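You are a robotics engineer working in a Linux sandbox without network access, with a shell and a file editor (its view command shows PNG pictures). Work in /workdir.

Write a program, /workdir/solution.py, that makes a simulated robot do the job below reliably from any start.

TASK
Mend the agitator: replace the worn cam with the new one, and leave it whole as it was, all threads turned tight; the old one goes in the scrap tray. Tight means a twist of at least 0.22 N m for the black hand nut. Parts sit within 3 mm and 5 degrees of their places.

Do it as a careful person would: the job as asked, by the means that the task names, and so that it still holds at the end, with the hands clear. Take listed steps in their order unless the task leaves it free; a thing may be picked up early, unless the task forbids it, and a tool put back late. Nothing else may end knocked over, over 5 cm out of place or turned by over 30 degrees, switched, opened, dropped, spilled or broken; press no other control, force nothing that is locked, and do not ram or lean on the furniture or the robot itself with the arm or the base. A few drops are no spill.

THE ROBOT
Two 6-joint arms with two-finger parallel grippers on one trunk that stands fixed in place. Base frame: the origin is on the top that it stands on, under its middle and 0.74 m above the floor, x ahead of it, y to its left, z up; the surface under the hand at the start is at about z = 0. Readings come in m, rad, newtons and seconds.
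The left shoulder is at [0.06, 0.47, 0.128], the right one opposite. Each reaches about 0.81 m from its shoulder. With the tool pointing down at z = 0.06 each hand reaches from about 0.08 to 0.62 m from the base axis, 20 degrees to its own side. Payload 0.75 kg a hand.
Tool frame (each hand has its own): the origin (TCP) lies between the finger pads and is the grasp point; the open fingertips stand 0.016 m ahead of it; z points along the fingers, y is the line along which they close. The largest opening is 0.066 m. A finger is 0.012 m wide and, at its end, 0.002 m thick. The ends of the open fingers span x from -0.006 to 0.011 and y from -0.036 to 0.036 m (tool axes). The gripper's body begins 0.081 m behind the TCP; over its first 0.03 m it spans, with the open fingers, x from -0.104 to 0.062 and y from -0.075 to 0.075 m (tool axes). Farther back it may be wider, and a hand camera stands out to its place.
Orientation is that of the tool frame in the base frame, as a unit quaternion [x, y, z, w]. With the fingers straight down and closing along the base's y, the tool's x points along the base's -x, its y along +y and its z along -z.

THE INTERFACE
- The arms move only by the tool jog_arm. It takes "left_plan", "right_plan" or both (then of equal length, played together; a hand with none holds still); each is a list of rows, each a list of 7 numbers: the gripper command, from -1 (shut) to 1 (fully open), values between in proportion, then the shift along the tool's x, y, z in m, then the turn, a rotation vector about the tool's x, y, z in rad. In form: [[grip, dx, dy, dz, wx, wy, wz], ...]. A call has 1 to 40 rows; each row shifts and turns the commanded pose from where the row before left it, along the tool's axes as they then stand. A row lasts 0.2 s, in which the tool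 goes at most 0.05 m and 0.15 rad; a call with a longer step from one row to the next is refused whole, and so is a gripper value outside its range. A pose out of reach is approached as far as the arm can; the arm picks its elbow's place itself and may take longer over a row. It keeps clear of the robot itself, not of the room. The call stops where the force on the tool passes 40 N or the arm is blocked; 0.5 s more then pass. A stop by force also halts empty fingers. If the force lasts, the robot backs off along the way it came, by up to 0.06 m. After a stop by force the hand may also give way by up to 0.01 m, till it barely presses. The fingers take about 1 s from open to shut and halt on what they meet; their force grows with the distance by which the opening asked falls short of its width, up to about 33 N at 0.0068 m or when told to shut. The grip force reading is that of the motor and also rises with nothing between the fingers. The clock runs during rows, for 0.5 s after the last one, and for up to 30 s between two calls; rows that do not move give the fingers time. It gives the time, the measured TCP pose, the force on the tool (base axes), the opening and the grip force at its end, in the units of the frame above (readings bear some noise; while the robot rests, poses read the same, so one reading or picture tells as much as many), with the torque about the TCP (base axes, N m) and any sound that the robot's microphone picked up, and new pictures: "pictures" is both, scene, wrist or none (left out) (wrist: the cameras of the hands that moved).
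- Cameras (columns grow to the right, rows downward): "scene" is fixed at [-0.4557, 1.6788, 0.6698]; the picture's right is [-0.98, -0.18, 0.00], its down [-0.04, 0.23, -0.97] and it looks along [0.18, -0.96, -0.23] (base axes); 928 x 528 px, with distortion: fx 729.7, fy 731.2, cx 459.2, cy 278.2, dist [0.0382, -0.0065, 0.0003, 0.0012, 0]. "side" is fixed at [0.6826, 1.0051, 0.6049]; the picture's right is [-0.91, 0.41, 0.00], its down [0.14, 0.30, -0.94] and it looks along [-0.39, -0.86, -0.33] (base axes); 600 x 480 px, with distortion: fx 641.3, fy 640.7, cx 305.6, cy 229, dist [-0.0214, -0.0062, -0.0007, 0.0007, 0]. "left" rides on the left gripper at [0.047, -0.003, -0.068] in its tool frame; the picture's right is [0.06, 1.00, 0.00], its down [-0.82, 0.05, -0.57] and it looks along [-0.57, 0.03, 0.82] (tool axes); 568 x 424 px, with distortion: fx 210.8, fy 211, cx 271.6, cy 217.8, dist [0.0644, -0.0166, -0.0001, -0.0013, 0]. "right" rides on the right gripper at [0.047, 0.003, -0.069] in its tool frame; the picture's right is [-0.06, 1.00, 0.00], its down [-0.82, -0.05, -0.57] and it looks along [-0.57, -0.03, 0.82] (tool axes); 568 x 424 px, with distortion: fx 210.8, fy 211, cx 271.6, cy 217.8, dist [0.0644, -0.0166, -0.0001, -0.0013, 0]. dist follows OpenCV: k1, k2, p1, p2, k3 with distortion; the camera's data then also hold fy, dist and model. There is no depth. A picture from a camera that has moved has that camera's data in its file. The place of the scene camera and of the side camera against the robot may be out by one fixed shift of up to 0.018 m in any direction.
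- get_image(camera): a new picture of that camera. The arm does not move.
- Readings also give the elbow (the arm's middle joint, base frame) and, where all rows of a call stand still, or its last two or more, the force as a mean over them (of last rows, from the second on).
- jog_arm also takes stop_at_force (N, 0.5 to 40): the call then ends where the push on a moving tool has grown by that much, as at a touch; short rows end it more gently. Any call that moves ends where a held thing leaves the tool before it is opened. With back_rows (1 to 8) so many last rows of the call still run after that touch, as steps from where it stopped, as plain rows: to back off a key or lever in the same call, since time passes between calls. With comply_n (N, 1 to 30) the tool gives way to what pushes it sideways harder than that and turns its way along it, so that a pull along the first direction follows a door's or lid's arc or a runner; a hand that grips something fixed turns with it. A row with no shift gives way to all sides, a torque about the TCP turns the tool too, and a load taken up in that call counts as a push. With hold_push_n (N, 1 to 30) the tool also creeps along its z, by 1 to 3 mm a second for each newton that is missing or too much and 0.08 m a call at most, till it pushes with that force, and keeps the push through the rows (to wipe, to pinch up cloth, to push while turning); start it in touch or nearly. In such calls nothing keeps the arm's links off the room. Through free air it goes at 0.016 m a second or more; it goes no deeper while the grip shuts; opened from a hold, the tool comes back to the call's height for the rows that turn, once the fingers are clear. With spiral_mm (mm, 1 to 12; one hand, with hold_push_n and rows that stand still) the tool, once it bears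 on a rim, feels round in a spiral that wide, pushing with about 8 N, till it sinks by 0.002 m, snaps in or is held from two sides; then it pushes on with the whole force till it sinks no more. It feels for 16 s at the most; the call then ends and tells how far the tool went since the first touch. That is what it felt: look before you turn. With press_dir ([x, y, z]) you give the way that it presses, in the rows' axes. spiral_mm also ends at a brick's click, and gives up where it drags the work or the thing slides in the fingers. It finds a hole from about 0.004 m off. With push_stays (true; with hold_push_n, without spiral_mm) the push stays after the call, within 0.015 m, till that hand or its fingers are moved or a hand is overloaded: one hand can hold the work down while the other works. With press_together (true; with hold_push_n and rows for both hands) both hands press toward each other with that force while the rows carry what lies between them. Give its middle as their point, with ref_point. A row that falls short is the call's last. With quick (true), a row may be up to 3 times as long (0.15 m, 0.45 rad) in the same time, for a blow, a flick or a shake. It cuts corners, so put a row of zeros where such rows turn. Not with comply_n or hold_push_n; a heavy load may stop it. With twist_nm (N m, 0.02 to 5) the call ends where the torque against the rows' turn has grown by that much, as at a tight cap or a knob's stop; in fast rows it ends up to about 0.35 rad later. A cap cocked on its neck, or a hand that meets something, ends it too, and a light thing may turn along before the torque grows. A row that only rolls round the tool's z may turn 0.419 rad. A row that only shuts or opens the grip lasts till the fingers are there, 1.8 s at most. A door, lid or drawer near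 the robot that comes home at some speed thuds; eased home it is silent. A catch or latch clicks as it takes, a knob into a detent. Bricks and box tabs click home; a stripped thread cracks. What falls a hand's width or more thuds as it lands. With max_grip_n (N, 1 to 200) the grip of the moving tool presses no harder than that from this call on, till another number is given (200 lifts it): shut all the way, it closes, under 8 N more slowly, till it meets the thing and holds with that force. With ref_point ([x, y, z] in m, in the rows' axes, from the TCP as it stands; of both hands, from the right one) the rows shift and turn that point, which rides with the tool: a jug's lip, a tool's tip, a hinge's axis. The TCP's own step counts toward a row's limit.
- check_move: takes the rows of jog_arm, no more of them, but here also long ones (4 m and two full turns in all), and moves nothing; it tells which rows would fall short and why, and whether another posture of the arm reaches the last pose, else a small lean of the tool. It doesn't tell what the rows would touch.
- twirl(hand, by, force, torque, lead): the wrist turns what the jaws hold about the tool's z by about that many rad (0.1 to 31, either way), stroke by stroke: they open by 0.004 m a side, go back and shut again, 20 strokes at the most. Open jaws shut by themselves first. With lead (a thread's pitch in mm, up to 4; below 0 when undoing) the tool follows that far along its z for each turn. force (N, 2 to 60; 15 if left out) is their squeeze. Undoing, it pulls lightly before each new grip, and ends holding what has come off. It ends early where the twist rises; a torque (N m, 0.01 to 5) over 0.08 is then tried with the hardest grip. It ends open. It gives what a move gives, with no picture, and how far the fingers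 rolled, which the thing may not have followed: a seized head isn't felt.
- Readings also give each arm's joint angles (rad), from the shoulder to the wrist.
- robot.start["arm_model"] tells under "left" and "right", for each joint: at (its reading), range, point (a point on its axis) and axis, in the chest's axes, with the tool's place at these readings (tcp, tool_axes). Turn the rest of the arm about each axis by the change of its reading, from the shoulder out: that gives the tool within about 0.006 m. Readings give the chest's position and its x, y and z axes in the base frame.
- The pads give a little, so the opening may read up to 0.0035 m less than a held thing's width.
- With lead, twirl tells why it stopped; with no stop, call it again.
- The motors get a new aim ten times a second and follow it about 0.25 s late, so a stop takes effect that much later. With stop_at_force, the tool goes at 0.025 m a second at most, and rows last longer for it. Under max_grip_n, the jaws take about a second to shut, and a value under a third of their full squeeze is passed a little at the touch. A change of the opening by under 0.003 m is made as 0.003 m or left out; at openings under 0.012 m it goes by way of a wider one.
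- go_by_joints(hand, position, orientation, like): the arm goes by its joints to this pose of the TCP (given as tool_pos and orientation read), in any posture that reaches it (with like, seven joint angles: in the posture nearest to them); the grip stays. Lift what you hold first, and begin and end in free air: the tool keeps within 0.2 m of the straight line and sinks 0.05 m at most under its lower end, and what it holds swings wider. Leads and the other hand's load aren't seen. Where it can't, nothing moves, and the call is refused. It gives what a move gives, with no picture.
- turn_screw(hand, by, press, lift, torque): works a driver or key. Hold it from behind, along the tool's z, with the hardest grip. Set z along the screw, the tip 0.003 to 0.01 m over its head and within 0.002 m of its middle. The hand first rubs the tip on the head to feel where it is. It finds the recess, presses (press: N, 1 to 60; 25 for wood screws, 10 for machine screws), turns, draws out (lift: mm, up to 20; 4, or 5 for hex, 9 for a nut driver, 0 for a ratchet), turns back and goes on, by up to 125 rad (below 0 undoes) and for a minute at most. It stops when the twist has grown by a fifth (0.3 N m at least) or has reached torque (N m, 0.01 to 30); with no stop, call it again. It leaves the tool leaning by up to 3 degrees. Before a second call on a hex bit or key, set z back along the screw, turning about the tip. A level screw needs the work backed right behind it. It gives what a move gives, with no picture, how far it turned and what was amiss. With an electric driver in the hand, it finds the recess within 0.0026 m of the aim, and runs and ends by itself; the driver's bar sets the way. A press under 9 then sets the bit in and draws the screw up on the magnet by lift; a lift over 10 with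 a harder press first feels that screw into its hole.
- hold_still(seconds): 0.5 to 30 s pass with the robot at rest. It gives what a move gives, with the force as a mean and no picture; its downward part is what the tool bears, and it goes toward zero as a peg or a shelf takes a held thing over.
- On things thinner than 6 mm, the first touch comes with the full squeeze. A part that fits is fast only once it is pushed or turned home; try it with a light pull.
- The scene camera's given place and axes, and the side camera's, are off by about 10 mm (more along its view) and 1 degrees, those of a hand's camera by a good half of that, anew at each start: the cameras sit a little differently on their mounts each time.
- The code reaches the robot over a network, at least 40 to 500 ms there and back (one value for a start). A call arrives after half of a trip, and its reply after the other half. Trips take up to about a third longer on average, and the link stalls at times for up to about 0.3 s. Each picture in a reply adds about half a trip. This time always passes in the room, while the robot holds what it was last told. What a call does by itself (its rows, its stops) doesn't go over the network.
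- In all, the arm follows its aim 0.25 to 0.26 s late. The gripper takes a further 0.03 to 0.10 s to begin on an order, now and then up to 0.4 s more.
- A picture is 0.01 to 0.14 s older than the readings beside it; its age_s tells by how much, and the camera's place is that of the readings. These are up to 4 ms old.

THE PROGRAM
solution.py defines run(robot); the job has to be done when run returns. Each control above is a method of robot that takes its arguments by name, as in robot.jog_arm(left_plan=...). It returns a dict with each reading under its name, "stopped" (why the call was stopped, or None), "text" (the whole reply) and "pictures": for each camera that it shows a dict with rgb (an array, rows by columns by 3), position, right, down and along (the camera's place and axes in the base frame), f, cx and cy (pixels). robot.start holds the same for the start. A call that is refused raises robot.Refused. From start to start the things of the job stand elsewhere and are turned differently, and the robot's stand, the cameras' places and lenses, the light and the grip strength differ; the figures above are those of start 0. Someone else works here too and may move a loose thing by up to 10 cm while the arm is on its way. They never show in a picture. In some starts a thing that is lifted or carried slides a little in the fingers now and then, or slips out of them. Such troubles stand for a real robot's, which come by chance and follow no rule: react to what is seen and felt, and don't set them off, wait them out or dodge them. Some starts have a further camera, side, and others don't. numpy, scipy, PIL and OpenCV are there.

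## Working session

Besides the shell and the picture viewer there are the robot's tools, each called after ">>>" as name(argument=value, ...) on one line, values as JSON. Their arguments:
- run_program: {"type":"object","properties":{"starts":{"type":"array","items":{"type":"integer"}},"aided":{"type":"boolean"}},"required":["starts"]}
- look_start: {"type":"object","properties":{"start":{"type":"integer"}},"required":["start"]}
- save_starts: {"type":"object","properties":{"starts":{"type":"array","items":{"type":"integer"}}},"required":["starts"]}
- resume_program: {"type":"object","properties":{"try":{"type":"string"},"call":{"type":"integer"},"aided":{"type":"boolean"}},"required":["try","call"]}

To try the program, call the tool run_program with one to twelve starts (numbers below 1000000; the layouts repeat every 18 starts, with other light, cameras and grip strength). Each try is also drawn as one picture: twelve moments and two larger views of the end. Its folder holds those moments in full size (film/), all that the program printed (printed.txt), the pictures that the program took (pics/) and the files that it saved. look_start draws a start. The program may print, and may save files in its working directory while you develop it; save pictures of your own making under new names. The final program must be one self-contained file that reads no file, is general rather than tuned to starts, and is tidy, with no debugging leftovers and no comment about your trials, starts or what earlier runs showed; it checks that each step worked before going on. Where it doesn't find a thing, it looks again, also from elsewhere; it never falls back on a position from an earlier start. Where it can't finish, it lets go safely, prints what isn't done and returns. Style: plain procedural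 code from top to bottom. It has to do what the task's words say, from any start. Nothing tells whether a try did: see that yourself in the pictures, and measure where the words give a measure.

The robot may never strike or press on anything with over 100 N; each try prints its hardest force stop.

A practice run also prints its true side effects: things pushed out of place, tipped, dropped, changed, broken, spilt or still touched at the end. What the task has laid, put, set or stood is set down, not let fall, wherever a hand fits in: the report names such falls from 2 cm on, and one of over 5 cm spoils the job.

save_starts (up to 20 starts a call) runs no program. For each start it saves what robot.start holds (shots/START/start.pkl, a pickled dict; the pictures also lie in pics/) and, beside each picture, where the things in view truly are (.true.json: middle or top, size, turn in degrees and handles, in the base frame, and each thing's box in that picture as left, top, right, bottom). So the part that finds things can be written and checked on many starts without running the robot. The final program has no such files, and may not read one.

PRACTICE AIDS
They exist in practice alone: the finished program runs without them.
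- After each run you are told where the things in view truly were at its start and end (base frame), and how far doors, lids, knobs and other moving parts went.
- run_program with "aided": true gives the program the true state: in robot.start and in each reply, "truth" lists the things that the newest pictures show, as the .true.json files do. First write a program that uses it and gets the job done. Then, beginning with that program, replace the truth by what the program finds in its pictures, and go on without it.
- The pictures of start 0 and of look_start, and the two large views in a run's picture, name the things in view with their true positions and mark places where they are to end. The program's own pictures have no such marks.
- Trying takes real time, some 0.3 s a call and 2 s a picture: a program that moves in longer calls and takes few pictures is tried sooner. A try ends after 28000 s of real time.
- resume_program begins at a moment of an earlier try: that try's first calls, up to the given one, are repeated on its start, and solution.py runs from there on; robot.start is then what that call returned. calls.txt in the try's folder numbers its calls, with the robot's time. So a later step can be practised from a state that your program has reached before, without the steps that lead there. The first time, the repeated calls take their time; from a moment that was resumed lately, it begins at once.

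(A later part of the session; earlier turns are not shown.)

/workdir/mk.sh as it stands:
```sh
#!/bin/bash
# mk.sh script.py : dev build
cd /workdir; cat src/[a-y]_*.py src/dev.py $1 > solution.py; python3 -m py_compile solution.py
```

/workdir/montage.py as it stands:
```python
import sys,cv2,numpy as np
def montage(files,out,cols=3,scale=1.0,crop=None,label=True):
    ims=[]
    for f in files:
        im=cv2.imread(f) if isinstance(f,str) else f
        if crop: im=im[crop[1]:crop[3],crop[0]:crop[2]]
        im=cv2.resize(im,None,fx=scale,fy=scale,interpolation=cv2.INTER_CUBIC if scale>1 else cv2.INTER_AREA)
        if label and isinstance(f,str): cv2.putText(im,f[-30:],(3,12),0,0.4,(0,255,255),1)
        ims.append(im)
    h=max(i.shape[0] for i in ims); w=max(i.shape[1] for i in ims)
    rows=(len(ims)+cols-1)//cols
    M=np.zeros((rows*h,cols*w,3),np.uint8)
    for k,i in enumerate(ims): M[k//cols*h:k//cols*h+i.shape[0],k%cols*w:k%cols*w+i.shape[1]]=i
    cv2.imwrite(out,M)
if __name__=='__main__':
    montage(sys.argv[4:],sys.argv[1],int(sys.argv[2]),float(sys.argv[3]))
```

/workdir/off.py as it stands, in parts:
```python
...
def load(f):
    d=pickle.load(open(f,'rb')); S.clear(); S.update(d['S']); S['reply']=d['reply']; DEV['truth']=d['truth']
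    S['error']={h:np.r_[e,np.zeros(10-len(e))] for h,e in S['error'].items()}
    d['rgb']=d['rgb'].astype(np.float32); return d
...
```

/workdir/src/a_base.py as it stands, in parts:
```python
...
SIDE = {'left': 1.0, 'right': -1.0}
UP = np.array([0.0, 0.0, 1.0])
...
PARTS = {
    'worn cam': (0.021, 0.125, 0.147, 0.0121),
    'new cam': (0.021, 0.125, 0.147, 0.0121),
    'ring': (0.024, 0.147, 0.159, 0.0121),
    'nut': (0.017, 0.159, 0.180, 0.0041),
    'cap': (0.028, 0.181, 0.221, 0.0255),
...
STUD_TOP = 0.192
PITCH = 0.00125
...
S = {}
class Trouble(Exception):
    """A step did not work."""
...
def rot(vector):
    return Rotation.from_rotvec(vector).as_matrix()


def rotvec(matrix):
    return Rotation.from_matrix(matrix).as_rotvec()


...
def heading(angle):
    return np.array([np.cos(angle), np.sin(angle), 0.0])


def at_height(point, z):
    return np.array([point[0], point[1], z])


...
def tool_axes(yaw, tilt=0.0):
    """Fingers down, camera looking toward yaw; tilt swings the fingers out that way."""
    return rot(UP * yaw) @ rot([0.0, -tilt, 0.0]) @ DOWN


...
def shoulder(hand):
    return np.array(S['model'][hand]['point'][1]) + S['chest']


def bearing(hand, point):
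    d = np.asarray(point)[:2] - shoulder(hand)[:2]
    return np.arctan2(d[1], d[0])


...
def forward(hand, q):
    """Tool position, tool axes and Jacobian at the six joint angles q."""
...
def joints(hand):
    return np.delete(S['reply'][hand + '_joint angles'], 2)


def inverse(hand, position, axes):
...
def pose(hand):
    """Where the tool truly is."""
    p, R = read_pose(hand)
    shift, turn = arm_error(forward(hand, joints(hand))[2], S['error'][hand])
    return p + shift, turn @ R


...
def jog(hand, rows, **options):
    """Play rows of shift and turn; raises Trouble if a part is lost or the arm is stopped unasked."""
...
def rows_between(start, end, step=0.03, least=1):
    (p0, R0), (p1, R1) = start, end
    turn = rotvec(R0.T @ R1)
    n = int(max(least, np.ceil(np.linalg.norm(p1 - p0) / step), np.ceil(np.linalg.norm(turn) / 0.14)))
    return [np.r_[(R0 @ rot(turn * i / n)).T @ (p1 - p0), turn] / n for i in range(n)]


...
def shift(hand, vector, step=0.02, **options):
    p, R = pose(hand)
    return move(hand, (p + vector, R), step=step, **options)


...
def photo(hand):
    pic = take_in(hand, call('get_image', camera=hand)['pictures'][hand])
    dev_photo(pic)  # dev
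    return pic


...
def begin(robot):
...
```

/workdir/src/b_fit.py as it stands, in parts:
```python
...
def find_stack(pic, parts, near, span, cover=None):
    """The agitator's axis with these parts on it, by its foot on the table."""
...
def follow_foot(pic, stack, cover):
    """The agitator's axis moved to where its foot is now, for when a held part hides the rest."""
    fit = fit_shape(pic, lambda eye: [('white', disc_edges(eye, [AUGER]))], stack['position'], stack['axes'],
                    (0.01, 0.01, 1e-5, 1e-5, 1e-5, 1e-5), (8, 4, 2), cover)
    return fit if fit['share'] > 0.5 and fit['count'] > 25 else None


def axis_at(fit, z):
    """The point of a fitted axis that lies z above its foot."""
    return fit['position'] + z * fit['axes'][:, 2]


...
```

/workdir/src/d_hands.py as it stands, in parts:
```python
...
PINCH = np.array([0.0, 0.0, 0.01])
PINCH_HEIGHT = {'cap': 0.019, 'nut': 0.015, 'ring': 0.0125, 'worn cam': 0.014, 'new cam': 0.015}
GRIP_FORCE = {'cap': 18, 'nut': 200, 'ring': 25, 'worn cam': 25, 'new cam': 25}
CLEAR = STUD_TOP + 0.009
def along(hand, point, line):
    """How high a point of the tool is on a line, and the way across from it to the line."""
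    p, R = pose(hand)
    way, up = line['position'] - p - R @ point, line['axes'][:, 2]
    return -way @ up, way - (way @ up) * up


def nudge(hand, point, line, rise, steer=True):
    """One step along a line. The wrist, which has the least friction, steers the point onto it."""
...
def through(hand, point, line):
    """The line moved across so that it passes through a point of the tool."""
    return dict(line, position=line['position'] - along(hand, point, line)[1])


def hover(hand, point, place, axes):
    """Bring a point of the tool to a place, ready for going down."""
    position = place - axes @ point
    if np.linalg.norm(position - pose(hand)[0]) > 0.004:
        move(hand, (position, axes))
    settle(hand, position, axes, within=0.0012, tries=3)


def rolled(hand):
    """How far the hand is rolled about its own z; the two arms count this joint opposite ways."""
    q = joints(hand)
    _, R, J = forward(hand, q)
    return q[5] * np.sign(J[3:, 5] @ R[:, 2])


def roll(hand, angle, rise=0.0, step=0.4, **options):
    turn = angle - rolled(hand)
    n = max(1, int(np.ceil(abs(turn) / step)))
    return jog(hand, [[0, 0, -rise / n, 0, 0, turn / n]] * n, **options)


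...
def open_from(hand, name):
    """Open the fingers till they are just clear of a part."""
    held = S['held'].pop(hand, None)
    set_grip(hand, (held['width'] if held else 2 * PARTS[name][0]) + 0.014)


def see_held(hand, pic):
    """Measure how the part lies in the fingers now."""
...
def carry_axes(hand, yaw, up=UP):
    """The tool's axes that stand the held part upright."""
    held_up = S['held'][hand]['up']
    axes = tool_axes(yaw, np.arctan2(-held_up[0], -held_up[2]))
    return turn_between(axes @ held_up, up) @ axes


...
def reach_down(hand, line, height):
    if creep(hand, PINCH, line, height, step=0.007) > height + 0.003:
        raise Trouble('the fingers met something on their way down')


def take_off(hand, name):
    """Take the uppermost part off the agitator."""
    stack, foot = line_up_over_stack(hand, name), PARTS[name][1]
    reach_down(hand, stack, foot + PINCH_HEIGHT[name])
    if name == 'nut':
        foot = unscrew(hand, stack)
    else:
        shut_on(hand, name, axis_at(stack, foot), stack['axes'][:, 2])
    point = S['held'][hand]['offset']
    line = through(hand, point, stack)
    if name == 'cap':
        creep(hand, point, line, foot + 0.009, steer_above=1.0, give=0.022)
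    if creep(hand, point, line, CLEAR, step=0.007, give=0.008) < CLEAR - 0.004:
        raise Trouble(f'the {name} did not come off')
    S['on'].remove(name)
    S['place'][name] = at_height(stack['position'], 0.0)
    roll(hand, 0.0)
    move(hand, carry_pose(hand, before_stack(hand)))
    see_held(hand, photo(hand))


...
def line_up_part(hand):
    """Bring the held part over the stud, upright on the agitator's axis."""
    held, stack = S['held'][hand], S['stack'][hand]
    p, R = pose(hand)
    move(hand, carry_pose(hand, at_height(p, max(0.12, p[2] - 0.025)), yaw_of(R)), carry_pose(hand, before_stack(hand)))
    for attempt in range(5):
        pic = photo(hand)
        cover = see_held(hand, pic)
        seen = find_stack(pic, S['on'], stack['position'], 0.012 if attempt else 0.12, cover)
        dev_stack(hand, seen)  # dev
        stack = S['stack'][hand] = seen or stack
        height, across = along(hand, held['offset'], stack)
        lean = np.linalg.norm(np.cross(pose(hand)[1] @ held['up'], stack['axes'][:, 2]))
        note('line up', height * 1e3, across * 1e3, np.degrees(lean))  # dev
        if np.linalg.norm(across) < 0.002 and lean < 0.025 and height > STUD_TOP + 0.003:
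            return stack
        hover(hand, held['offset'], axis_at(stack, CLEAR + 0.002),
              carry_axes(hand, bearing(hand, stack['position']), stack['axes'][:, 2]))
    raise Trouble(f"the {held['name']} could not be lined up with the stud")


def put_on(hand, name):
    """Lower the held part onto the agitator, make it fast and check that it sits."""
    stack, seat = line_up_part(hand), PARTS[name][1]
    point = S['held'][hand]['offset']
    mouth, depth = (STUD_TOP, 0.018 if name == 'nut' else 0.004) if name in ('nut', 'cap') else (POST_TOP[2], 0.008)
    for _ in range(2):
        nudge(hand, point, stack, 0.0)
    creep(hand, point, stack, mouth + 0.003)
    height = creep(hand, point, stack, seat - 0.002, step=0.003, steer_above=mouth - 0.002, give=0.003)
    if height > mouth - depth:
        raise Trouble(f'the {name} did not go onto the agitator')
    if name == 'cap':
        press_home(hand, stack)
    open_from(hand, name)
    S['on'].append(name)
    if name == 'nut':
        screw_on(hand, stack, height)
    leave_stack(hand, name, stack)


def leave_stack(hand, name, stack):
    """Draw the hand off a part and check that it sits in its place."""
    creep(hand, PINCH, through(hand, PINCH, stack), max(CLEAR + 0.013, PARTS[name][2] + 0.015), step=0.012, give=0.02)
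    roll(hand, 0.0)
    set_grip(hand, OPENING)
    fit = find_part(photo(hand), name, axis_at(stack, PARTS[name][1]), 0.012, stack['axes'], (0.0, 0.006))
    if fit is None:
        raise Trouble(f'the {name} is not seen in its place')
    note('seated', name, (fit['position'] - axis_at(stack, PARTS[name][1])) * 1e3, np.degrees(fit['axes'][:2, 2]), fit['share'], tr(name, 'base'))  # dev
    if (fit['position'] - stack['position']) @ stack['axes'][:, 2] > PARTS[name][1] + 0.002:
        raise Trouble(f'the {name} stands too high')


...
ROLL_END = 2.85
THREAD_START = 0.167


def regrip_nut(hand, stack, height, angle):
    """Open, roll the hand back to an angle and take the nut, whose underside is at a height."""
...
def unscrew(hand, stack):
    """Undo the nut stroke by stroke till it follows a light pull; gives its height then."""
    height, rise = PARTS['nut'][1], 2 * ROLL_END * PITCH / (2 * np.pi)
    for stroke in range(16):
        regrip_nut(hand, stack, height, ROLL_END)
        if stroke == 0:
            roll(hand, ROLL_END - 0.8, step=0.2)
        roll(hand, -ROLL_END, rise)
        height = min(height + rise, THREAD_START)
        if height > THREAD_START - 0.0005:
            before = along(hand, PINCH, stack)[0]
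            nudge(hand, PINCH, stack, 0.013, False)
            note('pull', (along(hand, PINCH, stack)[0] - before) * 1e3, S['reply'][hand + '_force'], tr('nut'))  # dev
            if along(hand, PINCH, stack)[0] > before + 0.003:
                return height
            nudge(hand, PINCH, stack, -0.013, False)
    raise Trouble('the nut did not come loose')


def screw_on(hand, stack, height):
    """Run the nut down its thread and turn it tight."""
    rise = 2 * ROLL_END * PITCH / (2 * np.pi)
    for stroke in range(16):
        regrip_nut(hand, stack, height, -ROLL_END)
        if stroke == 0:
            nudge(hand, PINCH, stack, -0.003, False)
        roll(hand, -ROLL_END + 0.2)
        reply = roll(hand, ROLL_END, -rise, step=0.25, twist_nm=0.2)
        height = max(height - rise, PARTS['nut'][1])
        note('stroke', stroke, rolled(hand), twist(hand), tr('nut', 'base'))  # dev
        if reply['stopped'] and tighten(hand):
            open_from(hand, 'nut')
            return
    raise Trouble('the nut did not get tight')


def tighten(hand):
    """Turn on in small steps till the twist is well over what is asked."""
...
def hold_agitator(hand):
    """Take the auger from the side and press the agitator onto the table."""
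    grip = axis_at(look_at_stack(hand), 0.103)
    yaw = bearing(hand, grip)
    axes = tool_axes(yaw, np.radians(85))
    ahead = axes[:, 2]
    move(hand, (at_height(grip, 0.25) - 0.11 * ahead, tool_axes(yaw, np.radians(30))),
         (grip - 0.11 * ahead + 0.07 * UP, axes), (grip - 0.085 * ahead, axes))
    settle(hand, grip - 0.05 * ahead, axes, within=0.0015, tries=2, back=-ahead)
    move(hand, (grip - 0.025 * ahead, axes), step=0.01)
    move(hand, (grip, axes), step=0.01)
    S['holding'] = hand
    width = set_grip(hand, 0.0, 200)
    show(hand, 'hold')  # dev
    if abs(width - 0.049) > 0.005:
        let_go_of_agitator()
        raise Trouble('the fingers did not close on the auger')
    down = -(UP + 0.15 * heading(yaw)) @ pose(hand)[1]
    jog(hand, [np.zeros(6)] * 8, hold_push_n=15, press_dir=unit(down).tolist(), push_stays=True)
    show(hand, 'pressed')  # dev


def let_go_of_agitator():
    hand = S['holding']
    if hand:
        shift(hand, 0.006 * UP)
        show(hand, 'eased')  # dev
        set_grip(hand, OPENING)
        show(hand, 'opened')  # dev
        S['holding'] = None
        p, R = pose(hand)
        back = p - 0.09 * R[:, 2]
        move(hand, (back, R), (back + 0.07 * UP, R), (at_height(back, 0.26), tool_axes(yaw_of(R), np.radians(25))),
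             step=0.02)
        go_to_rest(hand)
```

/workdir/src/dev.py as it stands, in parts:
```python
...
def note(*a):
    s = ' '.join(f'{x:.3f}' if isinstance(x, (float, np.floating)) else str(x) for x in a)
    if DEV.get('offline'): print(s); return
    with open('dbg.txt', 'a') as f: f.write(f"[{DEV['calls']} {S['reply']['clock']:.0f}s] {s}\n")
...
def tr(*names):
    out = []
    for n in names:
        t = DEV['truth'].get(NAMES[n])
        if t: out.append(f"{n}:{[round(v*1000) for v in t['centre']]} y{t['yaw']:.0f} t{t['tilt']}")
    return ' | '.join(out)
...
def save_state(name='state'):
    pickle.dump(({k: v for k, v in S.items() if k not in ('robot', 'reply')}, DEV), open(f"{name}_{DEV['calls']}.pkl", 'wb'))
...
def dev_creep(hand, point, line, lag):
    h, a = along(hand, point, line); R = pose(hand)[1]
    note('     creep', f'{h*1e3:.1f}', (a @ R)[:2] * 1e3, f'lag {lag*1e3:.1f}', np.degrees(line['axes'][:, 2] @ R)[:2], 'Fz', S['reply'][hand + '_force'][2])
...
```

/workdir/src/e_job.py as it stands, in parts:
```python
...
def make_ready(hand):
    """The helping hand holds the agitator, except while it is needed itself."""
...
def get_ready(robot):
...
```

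```bash
cd /workdir && cat src/b_fit.py
```

```text
# ---------------------------------------------------------------- fitting round things to a picture

def channel(pic, name):
    """An image in which the named colour is bright; 'rgb' is the picture itself."""
    if name not in pic:
        red, _, blue = np.moveaxis(pic['rgb'], 2, 0)
        pic[name] = blue - (0.5 if name == 'white' else 1.0) * red
    return pic[name]


def hidden(eye, points, solids, margin=0.0):
    """Which points are hidden from the eye by upright cylinders on the axis."""
    d = eye - points
    a = (d[:, :2] ** 2).sum(1) + 1e-12
    b = (points[:, :2] * d[:, :2]).sum(1)
    c = (points[:, :2] ** 2).sum(1)
    rise = np.where(np.abs(d[:, 2]) < 1e-9, 1e-9, d[:, 2])
    out = np.zeros(len(points), bool)
    for r, foot, top, _ in solids:
        square = b * b - a * (c - (r + margin) ** 2)
        root = np.sqrt(np.maximum(square, 0))
        t0, t1 = (foot - margin - points[:, 2]) / rise, (top + margin - points[:, 2]) / rise
        enter = np.maximum(np.maximum((-b - root) / a, np.minimum(t0, t1)), 0)
        leave = np.minimum(np.minimum((-b + root) / a, np.maximum(t0, t1)), 1)
        out |= (square > 0) & (leave > enter)
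    return out


def circle(r, z, n=72):
    """Points, tangents and outward directions of a level circle."""
    t = (np.arange(n) + 0.5) * 2 * np.pi / n
    out = np.stack([np.cos(t), np.sin(t), 0 * t], 1)
    return r * out + z * UP, np.cross(UP, out), out


def flanks(eye, solid, n):
    """The two straight lines of a cylinder's silhouette."""
    r, foot, top, _ = solid
    half = np.arccos(min(1.0, r / max(np.hypot(eye[0], eye[1]), 1e-6)))
    z = np.outer(foot + (top - foot) * (np.arange(n if half > 0.3 else 0) + 0.5) / max(n, 1), UP)
    out = [heading(np.arctan2(eye[1], eye[0]) + sense * half) for sense in (-1, 1)]
    return joined([(r * u + z, 0 * z + UP, 0 * z + u) for u in out])


def outline(eye, solid, n=72, sides=8):
    """The silhouette of a cylinder."""
    r, foot, top, _ = solid
    X, T, out = circle(r, 0.0, n)
    facing = out @ eye > r
    upper = ~facing if eye[2] > top else facing
    lower = ~facing if eye[2] < foot else facing
    return joined([only((X + top * UP, T, out + UP), upper), only((X + foot * UP, T, out - UP), lower),
                   flanks(eye, solid, sides)])


def solid_edges(eye, solid):
    """The silhouette of a cylinder, the near rim of its top face, and its bore."""
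    r, foot, top, bore = solid
    pieces = [outline(eye, solid, 64, int((top - foot) / 0.004))]
    if eye[2] > top + 0.2 * np.hypot(eye[0], eye[1]):
        rim = circle(r, top, 64)
        pieces.append(only(rim, rim[2] @ eye > r))
        if bore:
            pieces.append(circle(bore, top, int(16 + 1600 * bore)))
    return joined(pieces)


def part_edges(eye, name):
    """What shows of a part whose underside is at the origin; the cap is told by its colour and its hole."""
    r, foot, top, bore = PARTS[name]
    solid = (r, 0.0, top - foot, bore)
    if name != 'cap':
        return [('rgb', solid_edges(eye, solid))]
    hole = circle(*CAP_HOLE, 20)
    at_rim = hole[0] + (eye - hole[0]) * (top - foot - CAP_HOLE[1]) / max(eye[2] - CAP_HOLE[1], 1e-3)
    return [('blue', outline(eye, solid, 72, 8)), ('rgb', only(hole, np.hypot(*at_rim.T[:2]) < bore - 0.001))]


def gather_edges(pic, shape, position, axes, reach, cover):
    """Model points of a shape that should be in view, with the edges found near them."""
    seen = []
    for colour, (X, T, out) in shape(axes.T @ (pic['eye'] - position)):
        world = X @ axes.T + position
        pixels, normals = edge_normals(pic, world, T @ axes.T, out @ axes.T)
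        free = in_view(pic, world, cover)
        found, strength = find_edges(channel(pic, colour), pixels[free], normals[free], reach)
        seen.append((X[free], found, normals[free], (strength > 5) & inside(pic, found, 2)))
    return tuple(np.concatenate(column) for column in zip(*seen))


def in_view(pic, points, cover=None):
    """Which points lie in the picture, clear of the fingers and of a cover (a fit and its solid)."""
    pixels = project(pic, points)
    free = inside(pic, pixels) & ~lookup(finger_mask(pic), pixels) & ((points - pic['eye']) @ pic['axes'][:, 2] > 0.01)
    if cover is not None:
        position, axes = cover['position'], cover['axes']
        free &= ~hidden((pic['eye'] - position) @ axes, (points - position) @ axes, [cover['solid']], 0.002)
    return free


def fit_shape(pic, shape, position, axes, spread, reaches=(5, 3, 2), cover=None):
    """Fit the place and turn of a thing. spread tells how far each of the six may be from the guess."""
    spread, x = np.array(spread), np.zeros(6)

    def placed(x):
        return position + axes @ x[:3], axes @ rot(x[3:])

    def off(x):
        p, R = placed(x)
        return ((project(pic, X @ R.T + p) - found) * normals).sum(1)

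    for reach in reaches:
        X, found, normals, good = gather_edges(pic, shape, *placed(x), reach, cover)
        expected = len(X)
        X, found, normals = X[good], found[good], normals[good]
        if len(X) < 12:
            return dict(position=position, axes=axes, share=0.0, count=0)
        scale = max(0.35, reach / 8)
        for _ in range(6):
            r = off(x)
            J = np.array([(off(x + 1e-6 * e) - r) / 1e-6 for e in np.eye(6)]).T
            weight = 0.1 / (scale ** 2 + r ** 2)
            x = x - np.linalg.solve(J.T @ (weight[:, None] * J) + np.diag(spread ** -2.0),
                                    J.T @ (weight * r) + x / spread ** 2)
    close = np.abs(off(x)) < 0.8
    p, R = placed(x)
    fit = dict(position=p, axes=R, share=close.sum() / expected, count=int(close.sum()), edges=(X, found, normals))
    dev_fit(pic, shape, fit)  # dev
    return fit


def plan_view(pic, centre, span, step, axes=np.eye(3), cover=None):
    """The picture laid out on a plane: its points, their colours, and which of them are seen."""
    s = np.arange(-round(span / step), round(span / step) + 1) * step
    points = centre + s[None, :, None] * axes[:, 0] + s[:, None, None] * axes[:, 1]
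    pixels = project(pic, points).astype(np.float32)
    colours = cv2.remap(pic['rgb'], pixels, None, cv2.INTER_LINEAR, borderMode=cv2.BORDER_REPLICATE)
    return points, colours, in_view(pic, points.reshape(-1, 3), cover).reshape(points.shape[:2])


def circle_centres(pic, centre, radii, span, axes=np.eye(3), cover=None, most=4):
    """The likeliest centres of concentric circles on a plane, within span of a point."""
    step = max(0.0005, np.linalg.norm(centre - pic['eye']) / 260, span / 200)
    points, colours, seen = plan_view(pic, centre, span + max(radii), step, axes, cover)
    colours = cv2.GaussianBlur(np.sqrt(colours + 10), (0, 0), 1.2)
    gx, gy = cv2.Sobel(colours, -1, 1, 0), cv2.Sobel(colours, -1, 0, 1)
    weight = seen / ((gx * gx + gy * gy).sum(2) + 0.5)
    n = int(max(radii) / step) + 4
    y, x = np.mgrid[-n:n + 1, -n:n + 1]
    band = sum(np.exp(-0.5 * ((np.hypot(x, y) - r / step) / 1.2) ** 2) / np.sqrt(r) for r in radii)
    band, angle = band / band.sum(), 2 * np.arctan2(y, x)
    score = sum(cv2.filter2D(field * weight, -1, band * wave, borderType=cv2.BORDER_CONSTANT) for field, wave in (
        ((gx * gx - gy * gy).sum(2), np.cos(angle)), (2 * (gx * gy).sum(2), np.sin(angle))))
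    score[np.linalg.norm(points - centre, axis=2) > span] = 0
    peaks = (score == cv2.dilate(score, np.ones((9, 9)))) & (score > max(0.06, 0.4 * score.max()))
    return points[peaks][np.argsort(-score[peaks])[:most]]


def colour_fits(name, rgb):
    """Whether colours could be those of the part's top face."""
    red, green, blue = np.moveaxis(np.asarray(rgb, float) + 4, -1, 0)
    return {'new cam': (green > 1.12 * red) & (green > 1.05 * blue),
            'cap': (blue > 1.25 * red) & (blue > 0.98 * green),
            'worn cam': (red > 1.22 * blue) & (red > green) & (red < 190),
            'ring': (red < 1.18 * blue) & (blue < 1.4 * red) & (green < 1.12 * blue) & (green > 65),
            'nut': (green < 115) & (red < 1.35 * blue) & (blue < 1.5 * red)}[name]


def fit_part(pic, name, position, axes, spread):
    """Fit a part, placed by the middle of its underside; gives None unless outline and colour agree."""
    r, foot, top, bore = PARTS[name]
    solid = (r, 0.0, top - foot, bore)
    fit = fit_shape(pic, lambda eye: part_edges(eye, name), position, axes, spread)
    face = circle((r + bore) / 2 if name != 'cap' else 0.8 * r, top - foot, 24)[0] @ fit['axes'].T + fit['position']
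    face = face[in_view(pic, face)]
    if fit['count'] < 35 or fit['share'] < 0.45 or len(face) < 8:
        return None
    colours = sample(pic['rgb'], project(pic, face))
    return dict(fit, solid=solid, colour=np.median(colours, 0)) if colour_fits(name, colours).mean() > 0.65 else None


def best_of(fits):
    return max(filter(None, fits), key=lambda fit: fit['share'] * fit['count'], default=None)


def find_part(pic, name, near, span, axes=np.eye(3), rises=(0.0,), lean=0.02):
    """A part that stands along the axes' z, with its underside within span of near."""
    r, foot, top, bore = PARTS[name]
    lift = (top - foot) * axes[:, 2]
    return best_of(fit_part(pic, name, centre - lift, axes, (0.01, 0.01, 0.006, lean, lean, 1e-5))
                   for rise in rises
                   for centre in circle_centres(pic, near + lift + rise * axes[:, 2], (r, bore), span, axes))


def stack_solids(parts):
    return [AUGER, POST, POST_TOP, THREAD, PIN] + [PARTS[name] for name in parts]


def disc_edges(eye, solids):
    rim = outline(eye, DISC, 120, 0)
    hub = [(0.031, 0.05, 0.127, 0), (0.04, 0.006, 0.05, 0), (0.086, 0.008, 0.03 if eye[2] < 0.2 else 0.009, 0)]
    return only(rim, ~hidden(eye, rim[0], hub) & ~hidden(eye, rim[0], solids, 0.002))


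def stack_edges(eye, parts):
    """What shows of the agitator with these parts on it."""
    solids = stack_solids(parts)
    pieces = [solid_edges(eye, PARTS[name]) for name in parts[-2:]] + [flanks(eye, THREAD, 5), flanks(eye, PIN, 5)]
    if len(parts) < 2:
        pieces += [circle(AUGER[0], AUGER[2]), circle(POST[0], POST[2], 36), flanks(eye, POST, 8)]
    if len(parts) == 2:
        pieces.append(circle(POST_TOP[0], POST_TOP[2], 36))
    edge = joined(pieces)
    return [('white', disc_edges(eye, solids)), ('rgb', only(edge, ~hidden(eye, edge[0], solids, -0.0004)))]


def find_stack(pic, parts, near, span, cover=None):
    """The agitator's axis with these parts on it, by its foot on the table."""
    r, _, top, bore = PARTS[parts[-1]] if parts else AUGER
    radii = (r, bore) if bore else (r,)
    fit = best_of(fit_shape(pic, lambda eye: stack_edges(eye, parts), at_height(centre, 0.0), np.eye(3),
                            (0.01, 0.01, 0.002, 0.015, 0.015, 1e-5), (4, 3, 2), cover)
                  for centre in circle_centres(pic, at_height(near, top), radii, span, cover=cover))
    return fit if fit and fit['share'] > 0.45 and fit['count'] > 50 else None


def follow_foot(pic, stack, cover):
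    """The agitator's axis moved to where its foot is now, for when a held part hides the rest."""
    fit = fit_shape(pic, lambda eye: [('white', disc_edges(eye, [AUGER]))], stack['position'], stack['axes'],
                    (0.01, 0.01, 1e-5, 1e-5, 1e-5, 1e-5), (8, 4, 2), cover)
    return fit if fit['share'] > 0.5 and fit['count'] > 25 else None


def axis_at(fit, z):
    """The point of a fitted axis that lies z above its foot."""
    return fit['position'] + z * fit['axes'][:, 2]


def upright(position):
    return dict(position=position, axes=np.eye(3))


def whole_agitator(eye):
    cap = PARTS['cap']
    return [('white', disc_edges(eye, stack_solids(PARTS))), ('blue', outline(eye, cap))]


def blobs(mask, least):
    count, labels, stats, centres = cv2.connectedComponentsWithStats(mask.astype(np.uint8))
    order = sorted(range(1, count), key=lambda i: -stats[i, 4])
    return [(centres[i], stats[i, 4], labels == i) for i in order[:8] if stats[i, 4] >= least]


def on_bench(point):
    return 0.03 < point[0] < 0.5 and abs(point[1]) < 0.45


def find_agitator(pic, near=None):
    """The whole agitator, found by its blue cap and proved by the outlines of cap and foot."""
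    blue = colour_fits('cap', cv2.blur(pic['rgb'], (3, 3))) & ~finger_mask(pic)
    guesses = [at_height(on_plane(pic, centre, 0.205), 0.0) for centre, _, _ in blobs(blue, 150)]
    fits = [fit_shape(pic, whole_agitator, guess, np.eye(3), (0.05, 0.05, 0.02, 0.06, 0.06, 1e-5), (25, 16, 8, 4, 2))
            for guess in filter(on_bench, guesses + ([] if near is None else [near]))]
    return best_of(fit for fit in fits if fit['share'] > 0.55 and fit['count'] > 70)


def calibrate_arm(hand, views):
    """Find the joints' errors that make the agitator stand upright, on the table, at one place."""
    spread = np.array([1e-4, 0.015, 0.02, 0.035, 0.035, 0.03, 0.02, 0.03, 0.004, 0.012])
    usual = np.array([0, 0, 0.005, 0, 0, 0, 0, 0.01, 0, 0])

    def misfit(x):
        out = []
        for pic, fit in views:
            X, found, normals = fit['edges']
            out.append(((project(aim_picture(pic, x[:-2]), X + [*x[-2:], 0]) - found) * normals).sum(1))
        return np.r_[np.concatenate(out), 2 * (x[:-2] - usual) / spread]

    guess = np.r_[usual, views[-1][1]['position'][:2]]
    result = least_squares(misfit, guess, loss='soft_l1', x_scale=0.01)
    S['error'][hand] = result.x[:-2]
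    ends = np.cumsum([len(fit['edges'][0]) for _, fit in views])
    worst = max(np.median(np.abs(r)) for r in np.split(result.fun, ends)[:-1])
    note('arm', hand, np.degrees(result.x[:6]), result.x[6:8], result.x[8] * 1e3, np.degrees(result.x[9]), 'at', result.x[-2:] * 1e3, 'worst', worst)  # dev
    return at_height(result.x[-2:], 0.0), worst
```

```bash
cd /workdir && cat src/c_survey.py
```

```text
# ---------------------------------------------------------------- looking round

def rest_pose(hand):
    position = np.array([0.2, 0.35 * SIDE[hand], 0.28])
    return position, tool_axes(bearing(hand, position))


def view_pose(hand, point, distance, z, tilt=0.0):
    """A pose that looks at a point from a distance before it, on the line from the shoulder."""
    yaw = bearing(hand, point)
    distance = min(distance, reach_to(hand, point) - 0.13)
    position = at_height(point, z) - distance * heading(yaw)
    return position, tool_axes(yaw, max(tilt, tilt_to_reach(hand, position, yaw)))


def go_to_rest(hand):
    p, R = pose(hand)
    z = max(p[2], 0.24)
    move(hand, view_pose(hand, p, 0.0, z), view_pose(hand, p, np.clip(reach_to(hand, p) - 0.25, 0, 0.12), z),
         rest_pose(hand))


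def calibrate_colour(hand, views):
    """Balance the camera's colours on the cream plastic of the agitator."""
    colours = []
    for pic, fit in views:
        X = np.vstack([circle(0.075, 0.004, 36)[0]] + [circle(AUGER[0], z, 24)[0] for z in (0.07, 0.09, 0.11)])
        X = X[~hidden((pic['eye'] - fit['position']) @ fit['axes'], X, stack_solids(PARTS), -0.002)]
        X = X @ fit['axes'].T + fit['position']
        colours.append(sample(pic['rgb'], project(pic, X[in_view(pic, X)])))
    colours = np.vstack(colours)
    dimmer = colours[colours.max(1) <= np.median(colours.max(1))]
    tint = np.median(dimmer / dimmer.mean(1, keepdims=True), 0)
    S['balance'][hand] = CREAM / (tint * np.median(colours.mean(1)))


def look_for_agitator(hand, pics):
    for x, y in ((0.22, 0.0), (0.22, -0.12), (0.22, 0.12), (0.34, 0.0), (0.14, 0.0)):
        move(hand, view_pose(hand, (x, y), 0.22, 0.3, np.radians(15)))
        pics.append(photo(hand))
        if calibrate_mount(hand, pics[-3:]):
            fit = find_agitator(aim_picture(pics[-1]))
            if fit:
                return at_height(axis_at(fit, 0.2), 0.0)
    raise Trouble('the agitator was not found')


def calibrate(hand):
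    """Calibrate one arm and its camera on a few views of the whole agitator."""
    S['error'][hand] = np.zeros(10)
    pics, views = [take_in(hand, S['robot'].start['pictures'][hand])], []
    place = look_for_agitator(hand, pics)
    for distance, z, tilt in ((0.18, 0.27, 0), (0.2, 0.15, 30), (0.11, 0.23, 10), (0.05, 0.275, 0)):
        move(hand, view_pose(hand, place, distance, z, np.radians(tilt)))
        pics.append(photo(hand))
        calibrate_mount(hand, pics[-6:])
        fit = find_agitator(aim_picture(pics[-1]), place)
        if fit is None:
            raise Trouble('the agitator was lost from view')
        views.append((pics[-1], fit))
        place, worst = calibrate_arm(hand, views)
        if worst > 1.3:
            raise Trouble('the views of the agitator disagree')
    calibrate_colour(hand, views)
    S['stack'][hand] = upright(place)


def look_at_stack(hand):
    """Find the agitator's axis afresh, from wider off if it is not where it was."""
    near = S['stack'][hand]['position']
    for distance, z, span in ((0.05, 0.25, 0.03), (0.12, 0.27, 0.13), (0.02, 0.28, 0.13), (0.2, 0.28, 0.2)):
        move(hand, view_pose(hand, near, distance, z))
        fit = find_stack(photo(hand), S['on'], near, span)
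        if fit:
            S['stack'][hand] = fit
            return fit
    raise Trouble('the agitator was not seen with the parts that it should carry')


def table_map(pic, centre, z):
    """Points of a level plane, and where it shows bare table or something dark and colourless."""
    points, colours, seen = plan_view(pic, at_height(centre, z), 0.24, MAP_STEP)
    logs = np.log(cv2.blur(colours, (3, 3)) + 8)
    warm = seen & (logs[..., 0] - logs[..., 2] > 0.2)
    change = logs - np.median(logs[warm if warm.mean() > 0.03 else seen], 0)
    light = change.mean(2)
    tint = np.linalg.norm(change - light[..., None], axis=2)
    return points, seen & (tint < 0.17) & (np.abs(light) < 0.55), seen & (tint > 0.12) & (light < -0.3)


def room_in(mask):
    """How far each point of a map is from the edge of the mask."""
    return cv2.distanceTransform(np.pad(mask, 1).astype(np.uint8), cv2.DIST_L2, 5)[1:-1, 1:-1] * MAP_STEP


def free_spot(hand):
    """A place on the bare table, near the agitator, with room for a part and for the hand."""
    for x, y, least in ((0.04, 0.23, 0.06), (0.28, 0.42, 0.06), (0.08, 0.25, 0.05), (0.3, 0.3, 0.05)):
        centre = np.array([x, y * SIDE[hand], 0.0])
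        move(hand, view_pose(hand, centre, 0.05, 0.3))
        points, bare, _ = table_map(photo(hand), centre, 0.0)
        way = np.linalg.norm(points - S['stack'][hand]['position'], axis=2)
        reach = reach_to(hand, points)
        good = ((room_in(bare) > least) & (way > 0.16) & (np.linalg.norm(points, axis=2) > 0.18)
                & (reach > 0.17) & (reach < 0.42) & (points[..., 0] > -0.03))
        if good.any():
            return points[good][np.argmin(way[good])]
    raise Trouble('no free place was found on the table')


def tray_in(pic, near):
    """The middle of the scrap tray's floor: the deepest point of a dark patch of the tray's width."""
    points, bare, dark = table_map(pic, near, 0.02)
    dark = cv2.morphologyEx(dark.astype(np.uint8), cv2.MORPH_CLOSE, np.ones((5, 5)))
    room = room_in(dark)
    room[np.linalg.norm(points - S['stack'][pic['hand']]['position'], axis=2) < 0.12] = 0
    for _, _, patch in blobs(room > 0.045, 1):
        deepest = room[patch].max()
        centre = points[patch & (room > deepest - 0.004)].mean(0)
        around = np.abs(np.linalg.norm(points - centre, axis=2) - 0.105) < 0.01
        if deepest < 0.075 and bare[around].mean() > 0.25:
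            return at_height(centre, TRAY_FLOOR)
    return None


def look_for_tray(hand):
    for x, y in ((0.26, 0.27), (0.16, 0.25), (0.36, 0.22), (0.32, 0.4)):
        centre = np.array([x, y * SIDE[hand], 0.0])
        move(hand, view_pose(hand, centre, 0.08, 0.3))
        tray = tray_in(photo(hand), centre)
        if tray is not None:
            return tray
    raise Trouble('the scrap tray was not found')


def dog_angle(pic, fit):
    """The direction of one of the new cam's four white dogs."""
    X, _, out = circle(0.0232, 0.019)
    blue = sample(pic['rgb'][..., 2], project(pic, X + fit['position']))
    return np.angle((blue * (out[:, 0] + 1j * out[:, 1]) ** 4).sum()) / 4


def see_part(hand, name, near, span):
    """Look from where the hand is for a part that stands about."""
    pic = photo(hand)
    fit = find_part(pic, name, near, span)
    note('see', name, fit and (fit['position'] * 1e3, np.degrees(fit['axes'][:2, 2]), round(fit['share'], 2), fit['count'], fit['colour']), tr(name))  # dev
    if fit:
        S['place'][name] = fit['position']
        fit['dogs'] = dog_angle(pic, fit)
    return fit


def look_for_part(hand, name):
    """Find a part that stands about: where it was last seen, else on this hand's side of the table."""
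    sweep = [np.array([x, y * SIDE[hand], 0.0])
             for x, y in ((0.25, 0.28), (0.08, 0.22), (0.2, 0.12), (0.32, 0.15), (0.3, 0.42))]
    for near in ([at_height(S['place'][name], 0.0)] if name in S['place'] else []) + sweep:
        move(hand, view_pose(hand, near, 0.04, 0.25))
        fit = see_part(hand, name, near, 0.15)
        if fit:
            return fit
    raise Trouble(f'the {name} was not found')
```

```bash
cd /workdir && cat off.py t4.py && cat > t6.py <<'E'
exec(open('off.py').read())
class R_: pass
r=R_(); r.start=pickle.load(open('shots/0/start.pkl','rb')); begin(r)
for hand,reach,z,tilt in (('right',.36,.22,0),('right',.42,.22,0),('right',.47,.22,0),('right',.51,.22,0),('right',.51,.25,6),('left',.55,.22,14),('left',.597,.22,27),('left',.25,.07,0),('left',.35,.07,0),('left',.5,.103,85)):
    yaw=-SIDE[hand]*1.2
    p=at_height(shoulder(hand),z)+reach*heading(yaw); A=tool_axes(yaw,np.radians(tilt))
    q=inverse(hand,p,A); p0,R0,J=forward(hand,q)
    away=J.T@np.linalg.solve(J@J.T+1e-4*np.eye(6),np.r_[0,0,.012,0,0,0])
    print(hand,reach,z,tilt,'q',q,'away',away*1e3,'Jz',J[2], 'axes y', J[3:].T@R0[:,1])
E
python3 t6.py
```

```text
import glob,sys,os
src=''.join(open(f).read() for f in sorted(glob.glob('/workdir/src/[a-y]_*.py')))+open('/workdir/src/dev.py').read()
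exec(compile(src,'src','exec'))
DEV['offline']=True
from montage import montage
def load(f):
    d=pickle.load(open(f,'rb')); S.clear(); S.update(d['S']); S['reply']=d['reply']; DEV['truth']=d['truth']
    S['error']={h:np.r_[e,np.zeros(10-len(e))] for h,e in S['error'].items()}
    d['rgb']=d['rgb'].astype(np.float32); return d
def draw(pic,sets,scale=3,box=None,half=90):
    im=cv2.resize(np.clip(pic['rgb'],0,255).astype(np.uint8)[...,::-1],None,fx=scale,fy=scale,interpolation=cv2.INTER_CUBIC).copy()
    cols=[(0,0,255),(0,255,0),(255,255,0),(0,255,255),(255,0,255)]
    for k,px in enumerate(sets):
        for u,v in px: cv2.circle(im,(int((u+.5)*scale*4),int((v+.5)*scale*4)),5,cols[k%5],-1,cv2.LINE_AA,2)
    if box is not None:
        im=cv2.copyMakeBorder(im,*(4*[half*scale]),cv2.BORDER_CONSTANT)
        u,v=(np.clip(box,0,[567,423])*scale).astype(int); im=im[v:v+2*half*scale,u:u+2*half*scale]
    return im
exec(open('off.py').read())
def by_call(run,call):
    for f in sorted(glob.glob(run+'/p*.pkl')):
        if pickle.load(open(f,'rb'))['calls']==call: return f
def shown(run,call,scale=2,box=None,half=100):
    f=by_call(run,call); pic=load(f); sets=[]
    try:
        with open(f[:-3]+'fit','rb') as g:
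            while True: sets.append(pickle.load(g)[0])
    except Exception: pass
    return pic,sets
if __name__=='__main__':
    ims=[]
    for run,call in (('runs/018_start0',437),('runs/018_start0',440),('runs/018_start0',456),('runs/018_start0',467),('runs/018_start0',472),('runs/018_start0',475)):
        pic,sets=shown(run,call)
        ims.append(draw(pic,[],scale=2)[:640,240:860])
    montage(ims,'v/a.png',3,1)
right 0.36 0.22 0 q [ 1.2   0.    1.6  -0.    1.54 -0.  ] away [ -0.    -1.14 -38.56  -0.    39.69  -0.  ] Jz [ 0.   -0.36 -0.3   0.    0.    0.  ] axes y [-0.  1.  1.  0.  1.  0.]
right 0.42 0.22 0 q [ 1.2   0.21  1.33 -0.    1.61 -0.  ] away [ -0.     1.41 -41.9   -0.    40.49  -0.  ] Jz [ 0.   -0.42 -0.3   0.    0.    0.  ] axes y [-0.  1.  1.  0.  1.  0.]
right 0.47 0.22 0 q [ 1.2   0.4   1.04 -0.    1.7  -0.  ] away [ -0.     6.64 -50.72  -0.    44.06  -0.  ] Jz [ 0.   -0.47 -0.3   0.    0.    0.  ] axes y [-0.  1.  1.  0.  1.  0.]
right 0.51 0.22 0 q [ 1.2   0.61  0.69 -0.    1.84 -0.  ] away [ -0.    21.13 -78.52  -0.    57.35  -0.  ] Jz [ 0.   -0.51 -0.29  0.    0.    0.  ] axes y [-0.  1.  1.  0.  1.  0.]
right 0.51 0.25 6 q [ 1.2   0.53  0.72 -0.    1.78 -0.  ] away [ -0.    23.08 -81.32  -0.    58.2   -0.  ] Jz [ 0.   -0.51 -0.31  0.   -0.02 -0.  ] axes y [-0.  1.  1.  0.  1.  0.]
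left 0.55 0.22 14 q [ 1.2   0.55  0.81  0.    1.53 -0.  ] away [ -0.    13.37 -63.5    0.    50.11   0.  ] Jz [-0.   -0.55 -0.34 -0.   -0.05 -0.  ] axes y [ 0.  1.  1.  0.  1. -0.]
left 0.597 0.22 27 q [ 1.2   0.56  0.85  0.    1.26 -0.  ] away [ -0.     9.79 -57.07   0.    47.26   0.  ] Jz [-0.   -0.6  -0.39 -0.   -0.09 -0.  ] axes y [ 0.  1.  1.  0.  1. -0.]
left 0.25 0.07 0 q [ 1.2  -0.2   2.35  0.    0.99 -0.  ] away [  0.   -25.64 -22.14   0.    47.78  -0.  ] Jz [-0.   -0.25 -0.25 -0.    0.    0.  ] axes y [ 0.  1.  1.  0.  1. -0.]
left 0.35 0.07 0 q [ 1.2   0.1   1.99  0.    1.05 -0.  ] away [ -0.   -20.18 -18.95   0.    39.12  -0.  ] Jz [-0.   -0.35 -0.26 -0.    0.    0.  ] axes y [ 0.  1.  1.  0.  1. -0.]
left 0.5 0.103 85 q [ 1.2   0.37  2.3  -3.14  1.    3.14] away [ -0.   -40.3    1.14   0.01 -39.15  -0.01] Jz [-0.   -0.5  -0.34 -0.    0.2  -0.  ] axes y [-0.  1.  1.  0. -1. -0.]
```

```bash
cd /workdir && cat > ed.py <<'E'
import re,sys
def sub(path, old, new, count=1):
    s=open(path).read()
    assert s.count(old)>=1, (path, old[:60])
    assert count!=1 or s.count(old)==1, ('many', path, old[:60])
    open(path,'w').write(s.replace(old,new))
def setdef(path, name, new):
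    """replace a top level function by new text"""
    s=open(path).read()
    m=re.search(r'^def '+name+r'\(.*?(?=\n\n\n|\n*\Z)', s, re.S|re.M)
    assert m, name
    s=s[:m.start()]+new.strip('\n')+s[m.end():]
    s=re.sub(r'\n{4,}','\n\n\n',s)
    open(path,'w').write(s)
A,B,C,D,E=('/workdir/src/'+f for f in ('a_base.py','b_fit.py','c_survey.py','d_hands.py','e_job.py'))
E
python3 - <<'EOF'
exec(open('/workdir/ed.py').read())
setdef(A,'settle','''
def settle(hand, position, axes):
    """Come to a true pose in spite of the joints' friction.

    Each try backs off upward and returns with the remaining error added, so that every joint
    arrives from the side that going further down needs.
    """
    for attempt in range(3):
        p, R = pose(hand)
        miss, twist = position - p, rotvec(axes @ R.T)
        if attempt and np.linalg.norm(miss * [1, 1, 0.4]) < 0.0012 and np.linalg.norm(twist) < 0.018:
            return
        q = joints(hand)
        p0, R0, J = forward(hand, q)
        away = J.T @ np.linalg.solve(J @ J.T + 1e-4 * np.eye(6), np.r_[0.012 * UP, 0, 0, 0])
        away = np.copysign(np.maximum(np.abs(away), [0.016, 0.04, 0.05, 0.02, 0.0, 0.03]),
                           away + [0.006, 0.0, -0.02, 0.008, 0.0, 0.012])
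        away[2] += max(0.0, 0.008 - J[2] @ away) / J[2, 2]
        away[4] = -(J[3:, :3] @ away[:3]) @ J[3:, 4]
        p1, R1, _ = forward(hand, q + away)
        end = p0 + miss, rot(twist) @ R0
        near = end[0] + 0.25 * (p1 - p0), rot(0.25 * rotvec(R1 @ R0.T)) @ end[1]
        far = p1 + miss, rot(twist) @ R1
        rows = rows_between((p0, R0), far, least=2) + rows_between(far, near, least=2)
        jog(hand, rows + rows_between(near, end, least=2) + [np.zeros(6)])
''')
sub(D,"settle(hand, position, axes, within=0.0012, tries=3)","settle(hand, position, axes)")
sub(D,"settle(hand, grip - 0.05 * ahead, axes, within=0.0015, tries=2, back=-ahead)","settle(hand, grip - 0.05 * ahead, axes)")
setdef(D,'creep','''
def creep(hand, point, line, height, step=0.005, steer_above=0.0):
    """Slide a point of the tool to a height on a line, unless it is held back; gives the height reached.

    The arm is soft, so how far it lags behind its orders tells how hard it presses or pulls.
    """
    now = along(hand, point, line)[0]
    sense, lag = np.sign(height - now), 0.0
    while sense * (height - now) > 0.0015 and lag < (0.026 if sense > 0 else 0.005):
        asked, before = min(step, 0.7 * abs(height - now) + 0.0005 + lag), now
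        nudge(hand, point, line, sense * asked, now > steer_above)
        now = along(hand, point, line)[0]
        went = sense * (now - before)
        lag = 0.0 if went > 0.6 * asked else lag + asked - went
        dev_creep(hand, point, line, lag)  # dev
    return now
''')
sub(D,"PINCH_HEIGHT = {'cap': 0.019, 'nut': 0.015, 'ring': 0.0125, 'worn cam': 0.014, 'new cam': 0.015}","PINCH_HEIGHT = {'cap': 0.02, 'nut': 0.016, 'ring': 0.014, 'worn cam': 0.016, 'new cam': 0.016}")
sub(D,"steer_above=1.0, give=0.022)","steer_above=1.0)")
sub(D,"step=0.007, give=0.008)","step=0.007)")
sub(D,", step=0.012, give=0.02)",", step=0.012)")
sub(D,"steer_above=mouth - 0.002, give=0.003)","steer_above=mouth - 0.002)")
sub(D,"""        seen = find_stack(pic, S['on'], stack['position'], 0.012 if attempt else 0.12, cover)
""","""        seen = (follow_foot(pic, stack, cover) if held['name'] == 'cap' else
                find_stack(pic, S['on'], stack['position'], 0.012 if attempt else 0.12, cover))
""")
sub(C,"((0.05, 0.25, 0.03), (0.12, 0.27, 0.13), (0.02, 0.28, 0.13), (0.2, 0.28, 0.2))","((0.02, 0.25, 0.03), (0.12, 0.27, 0.13), (0.02, 0.28, 0.13), (0.2, 0.28, 0.2))")
sub(D,"shift(hand, 0.006 * UP)","shift(hand, 0.015 * UP, step=0.008)")
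setdef(D,'screw_on','''
def screw_on(hand, stack, height):
    """Run the nut down its thread and turn it tight."""
    for stroke in range(16):
        regrip_nut(hand, stack, height, -ROLL_END)
        if stroke == 0:
            nudge(hand, PINCH, stack, -0.003, False)
        roll(hand, -ROLL_END + 0.2)
        reply = roll(hand, ROLL_END, -STROKE_RISE, step=0.25 if stroke < 5 else 0.08, twist_nm=0.2)
        height = max(height - STROKE_RISE, PARTS['nut'][1])
        note('stroke', stroke, rolled(hand), twist(hand), tr('nut', 'base'))  # dev
        if reply['stopped'] and tighten(hand):
            open_from(hand, 'nut')
            return
    raise Trouble('the nut did not get tight')
''')
sub(D,"THREAD_START = 0.167\n","THREAD_START = 0.167\nSTROKE_RISE = ROLL_END * PITCH / np.pi\n")
sub(D,"    height, rise = PARTS['nut'][1], 2 * ROLL_END * PITCH / (2 * np.pi)\n","    height = PARTS['nut'][1]\n")
sub(D,"""        roll(hand, -ROLL_END, rise)
        height = min(height + rise, THREAD_START)""","""        roll(hand, -ROLL_END, STROKE_RISE)
        height = min(height + STROKE_RISE, THREAD_START)""")
EOF
cat > h1.py <<'E'
def run(robot):
    try:
        get_ready(robot)
        hand = S['worker']
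        make_ready(hand)
        save_state()
        take_off(hand, 'cap')
        save_state()
        stack = line_up_part(hand)
        save_state()
        point = S['held'][hand]['offset']
        for dx, dy in ((0, 0), (0.001, 0), (-0.001, 0), (0, 0.001), (0, -0.001), (.002, 0), (-.002, 0), (0, .002), (0, -.002)):
            line = dict(stack, position=stack['position'] + pose(hand)[1] @ [dx, dy, 0])
            hover(hand, point, axis_at(line, CLEAR), carry_axes(hand, bearing(hand, stack['position']), stack['axes'][:, 2]))
            for _ in range(2):
                nudge(hand, point, line, 0.0)
            creep(hand, point, line, STUD_TOP + 0.004)
            h = creep(hand, point, line, 0.179, step=0.002, steer_above=STUD_TOP - 0.002)
            a = along(hand, point, stack)[1]
            fit = see_held(hand, photo(hand))
            note('PROBE', dx * 1e3, dy * 1e3, 'h', h * 1e3, 'across', (a @ pose(hand)[1])[:2] * 1e3, 'Fz', S['reply'][hand + '_force'][2], tr('cap', 'nut'))
            point = S['held'][hand]['offset']
            creep(hand, point, through(hand, point, stack), CLEAR, steer_above=0.19)
        put_on(hand, 'cap')
        let_go_of_agitator()
    except Trouble as t:
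        note('TROUBLE', t)
E
./mk.sh h1.py
```

```text
(no output)
```

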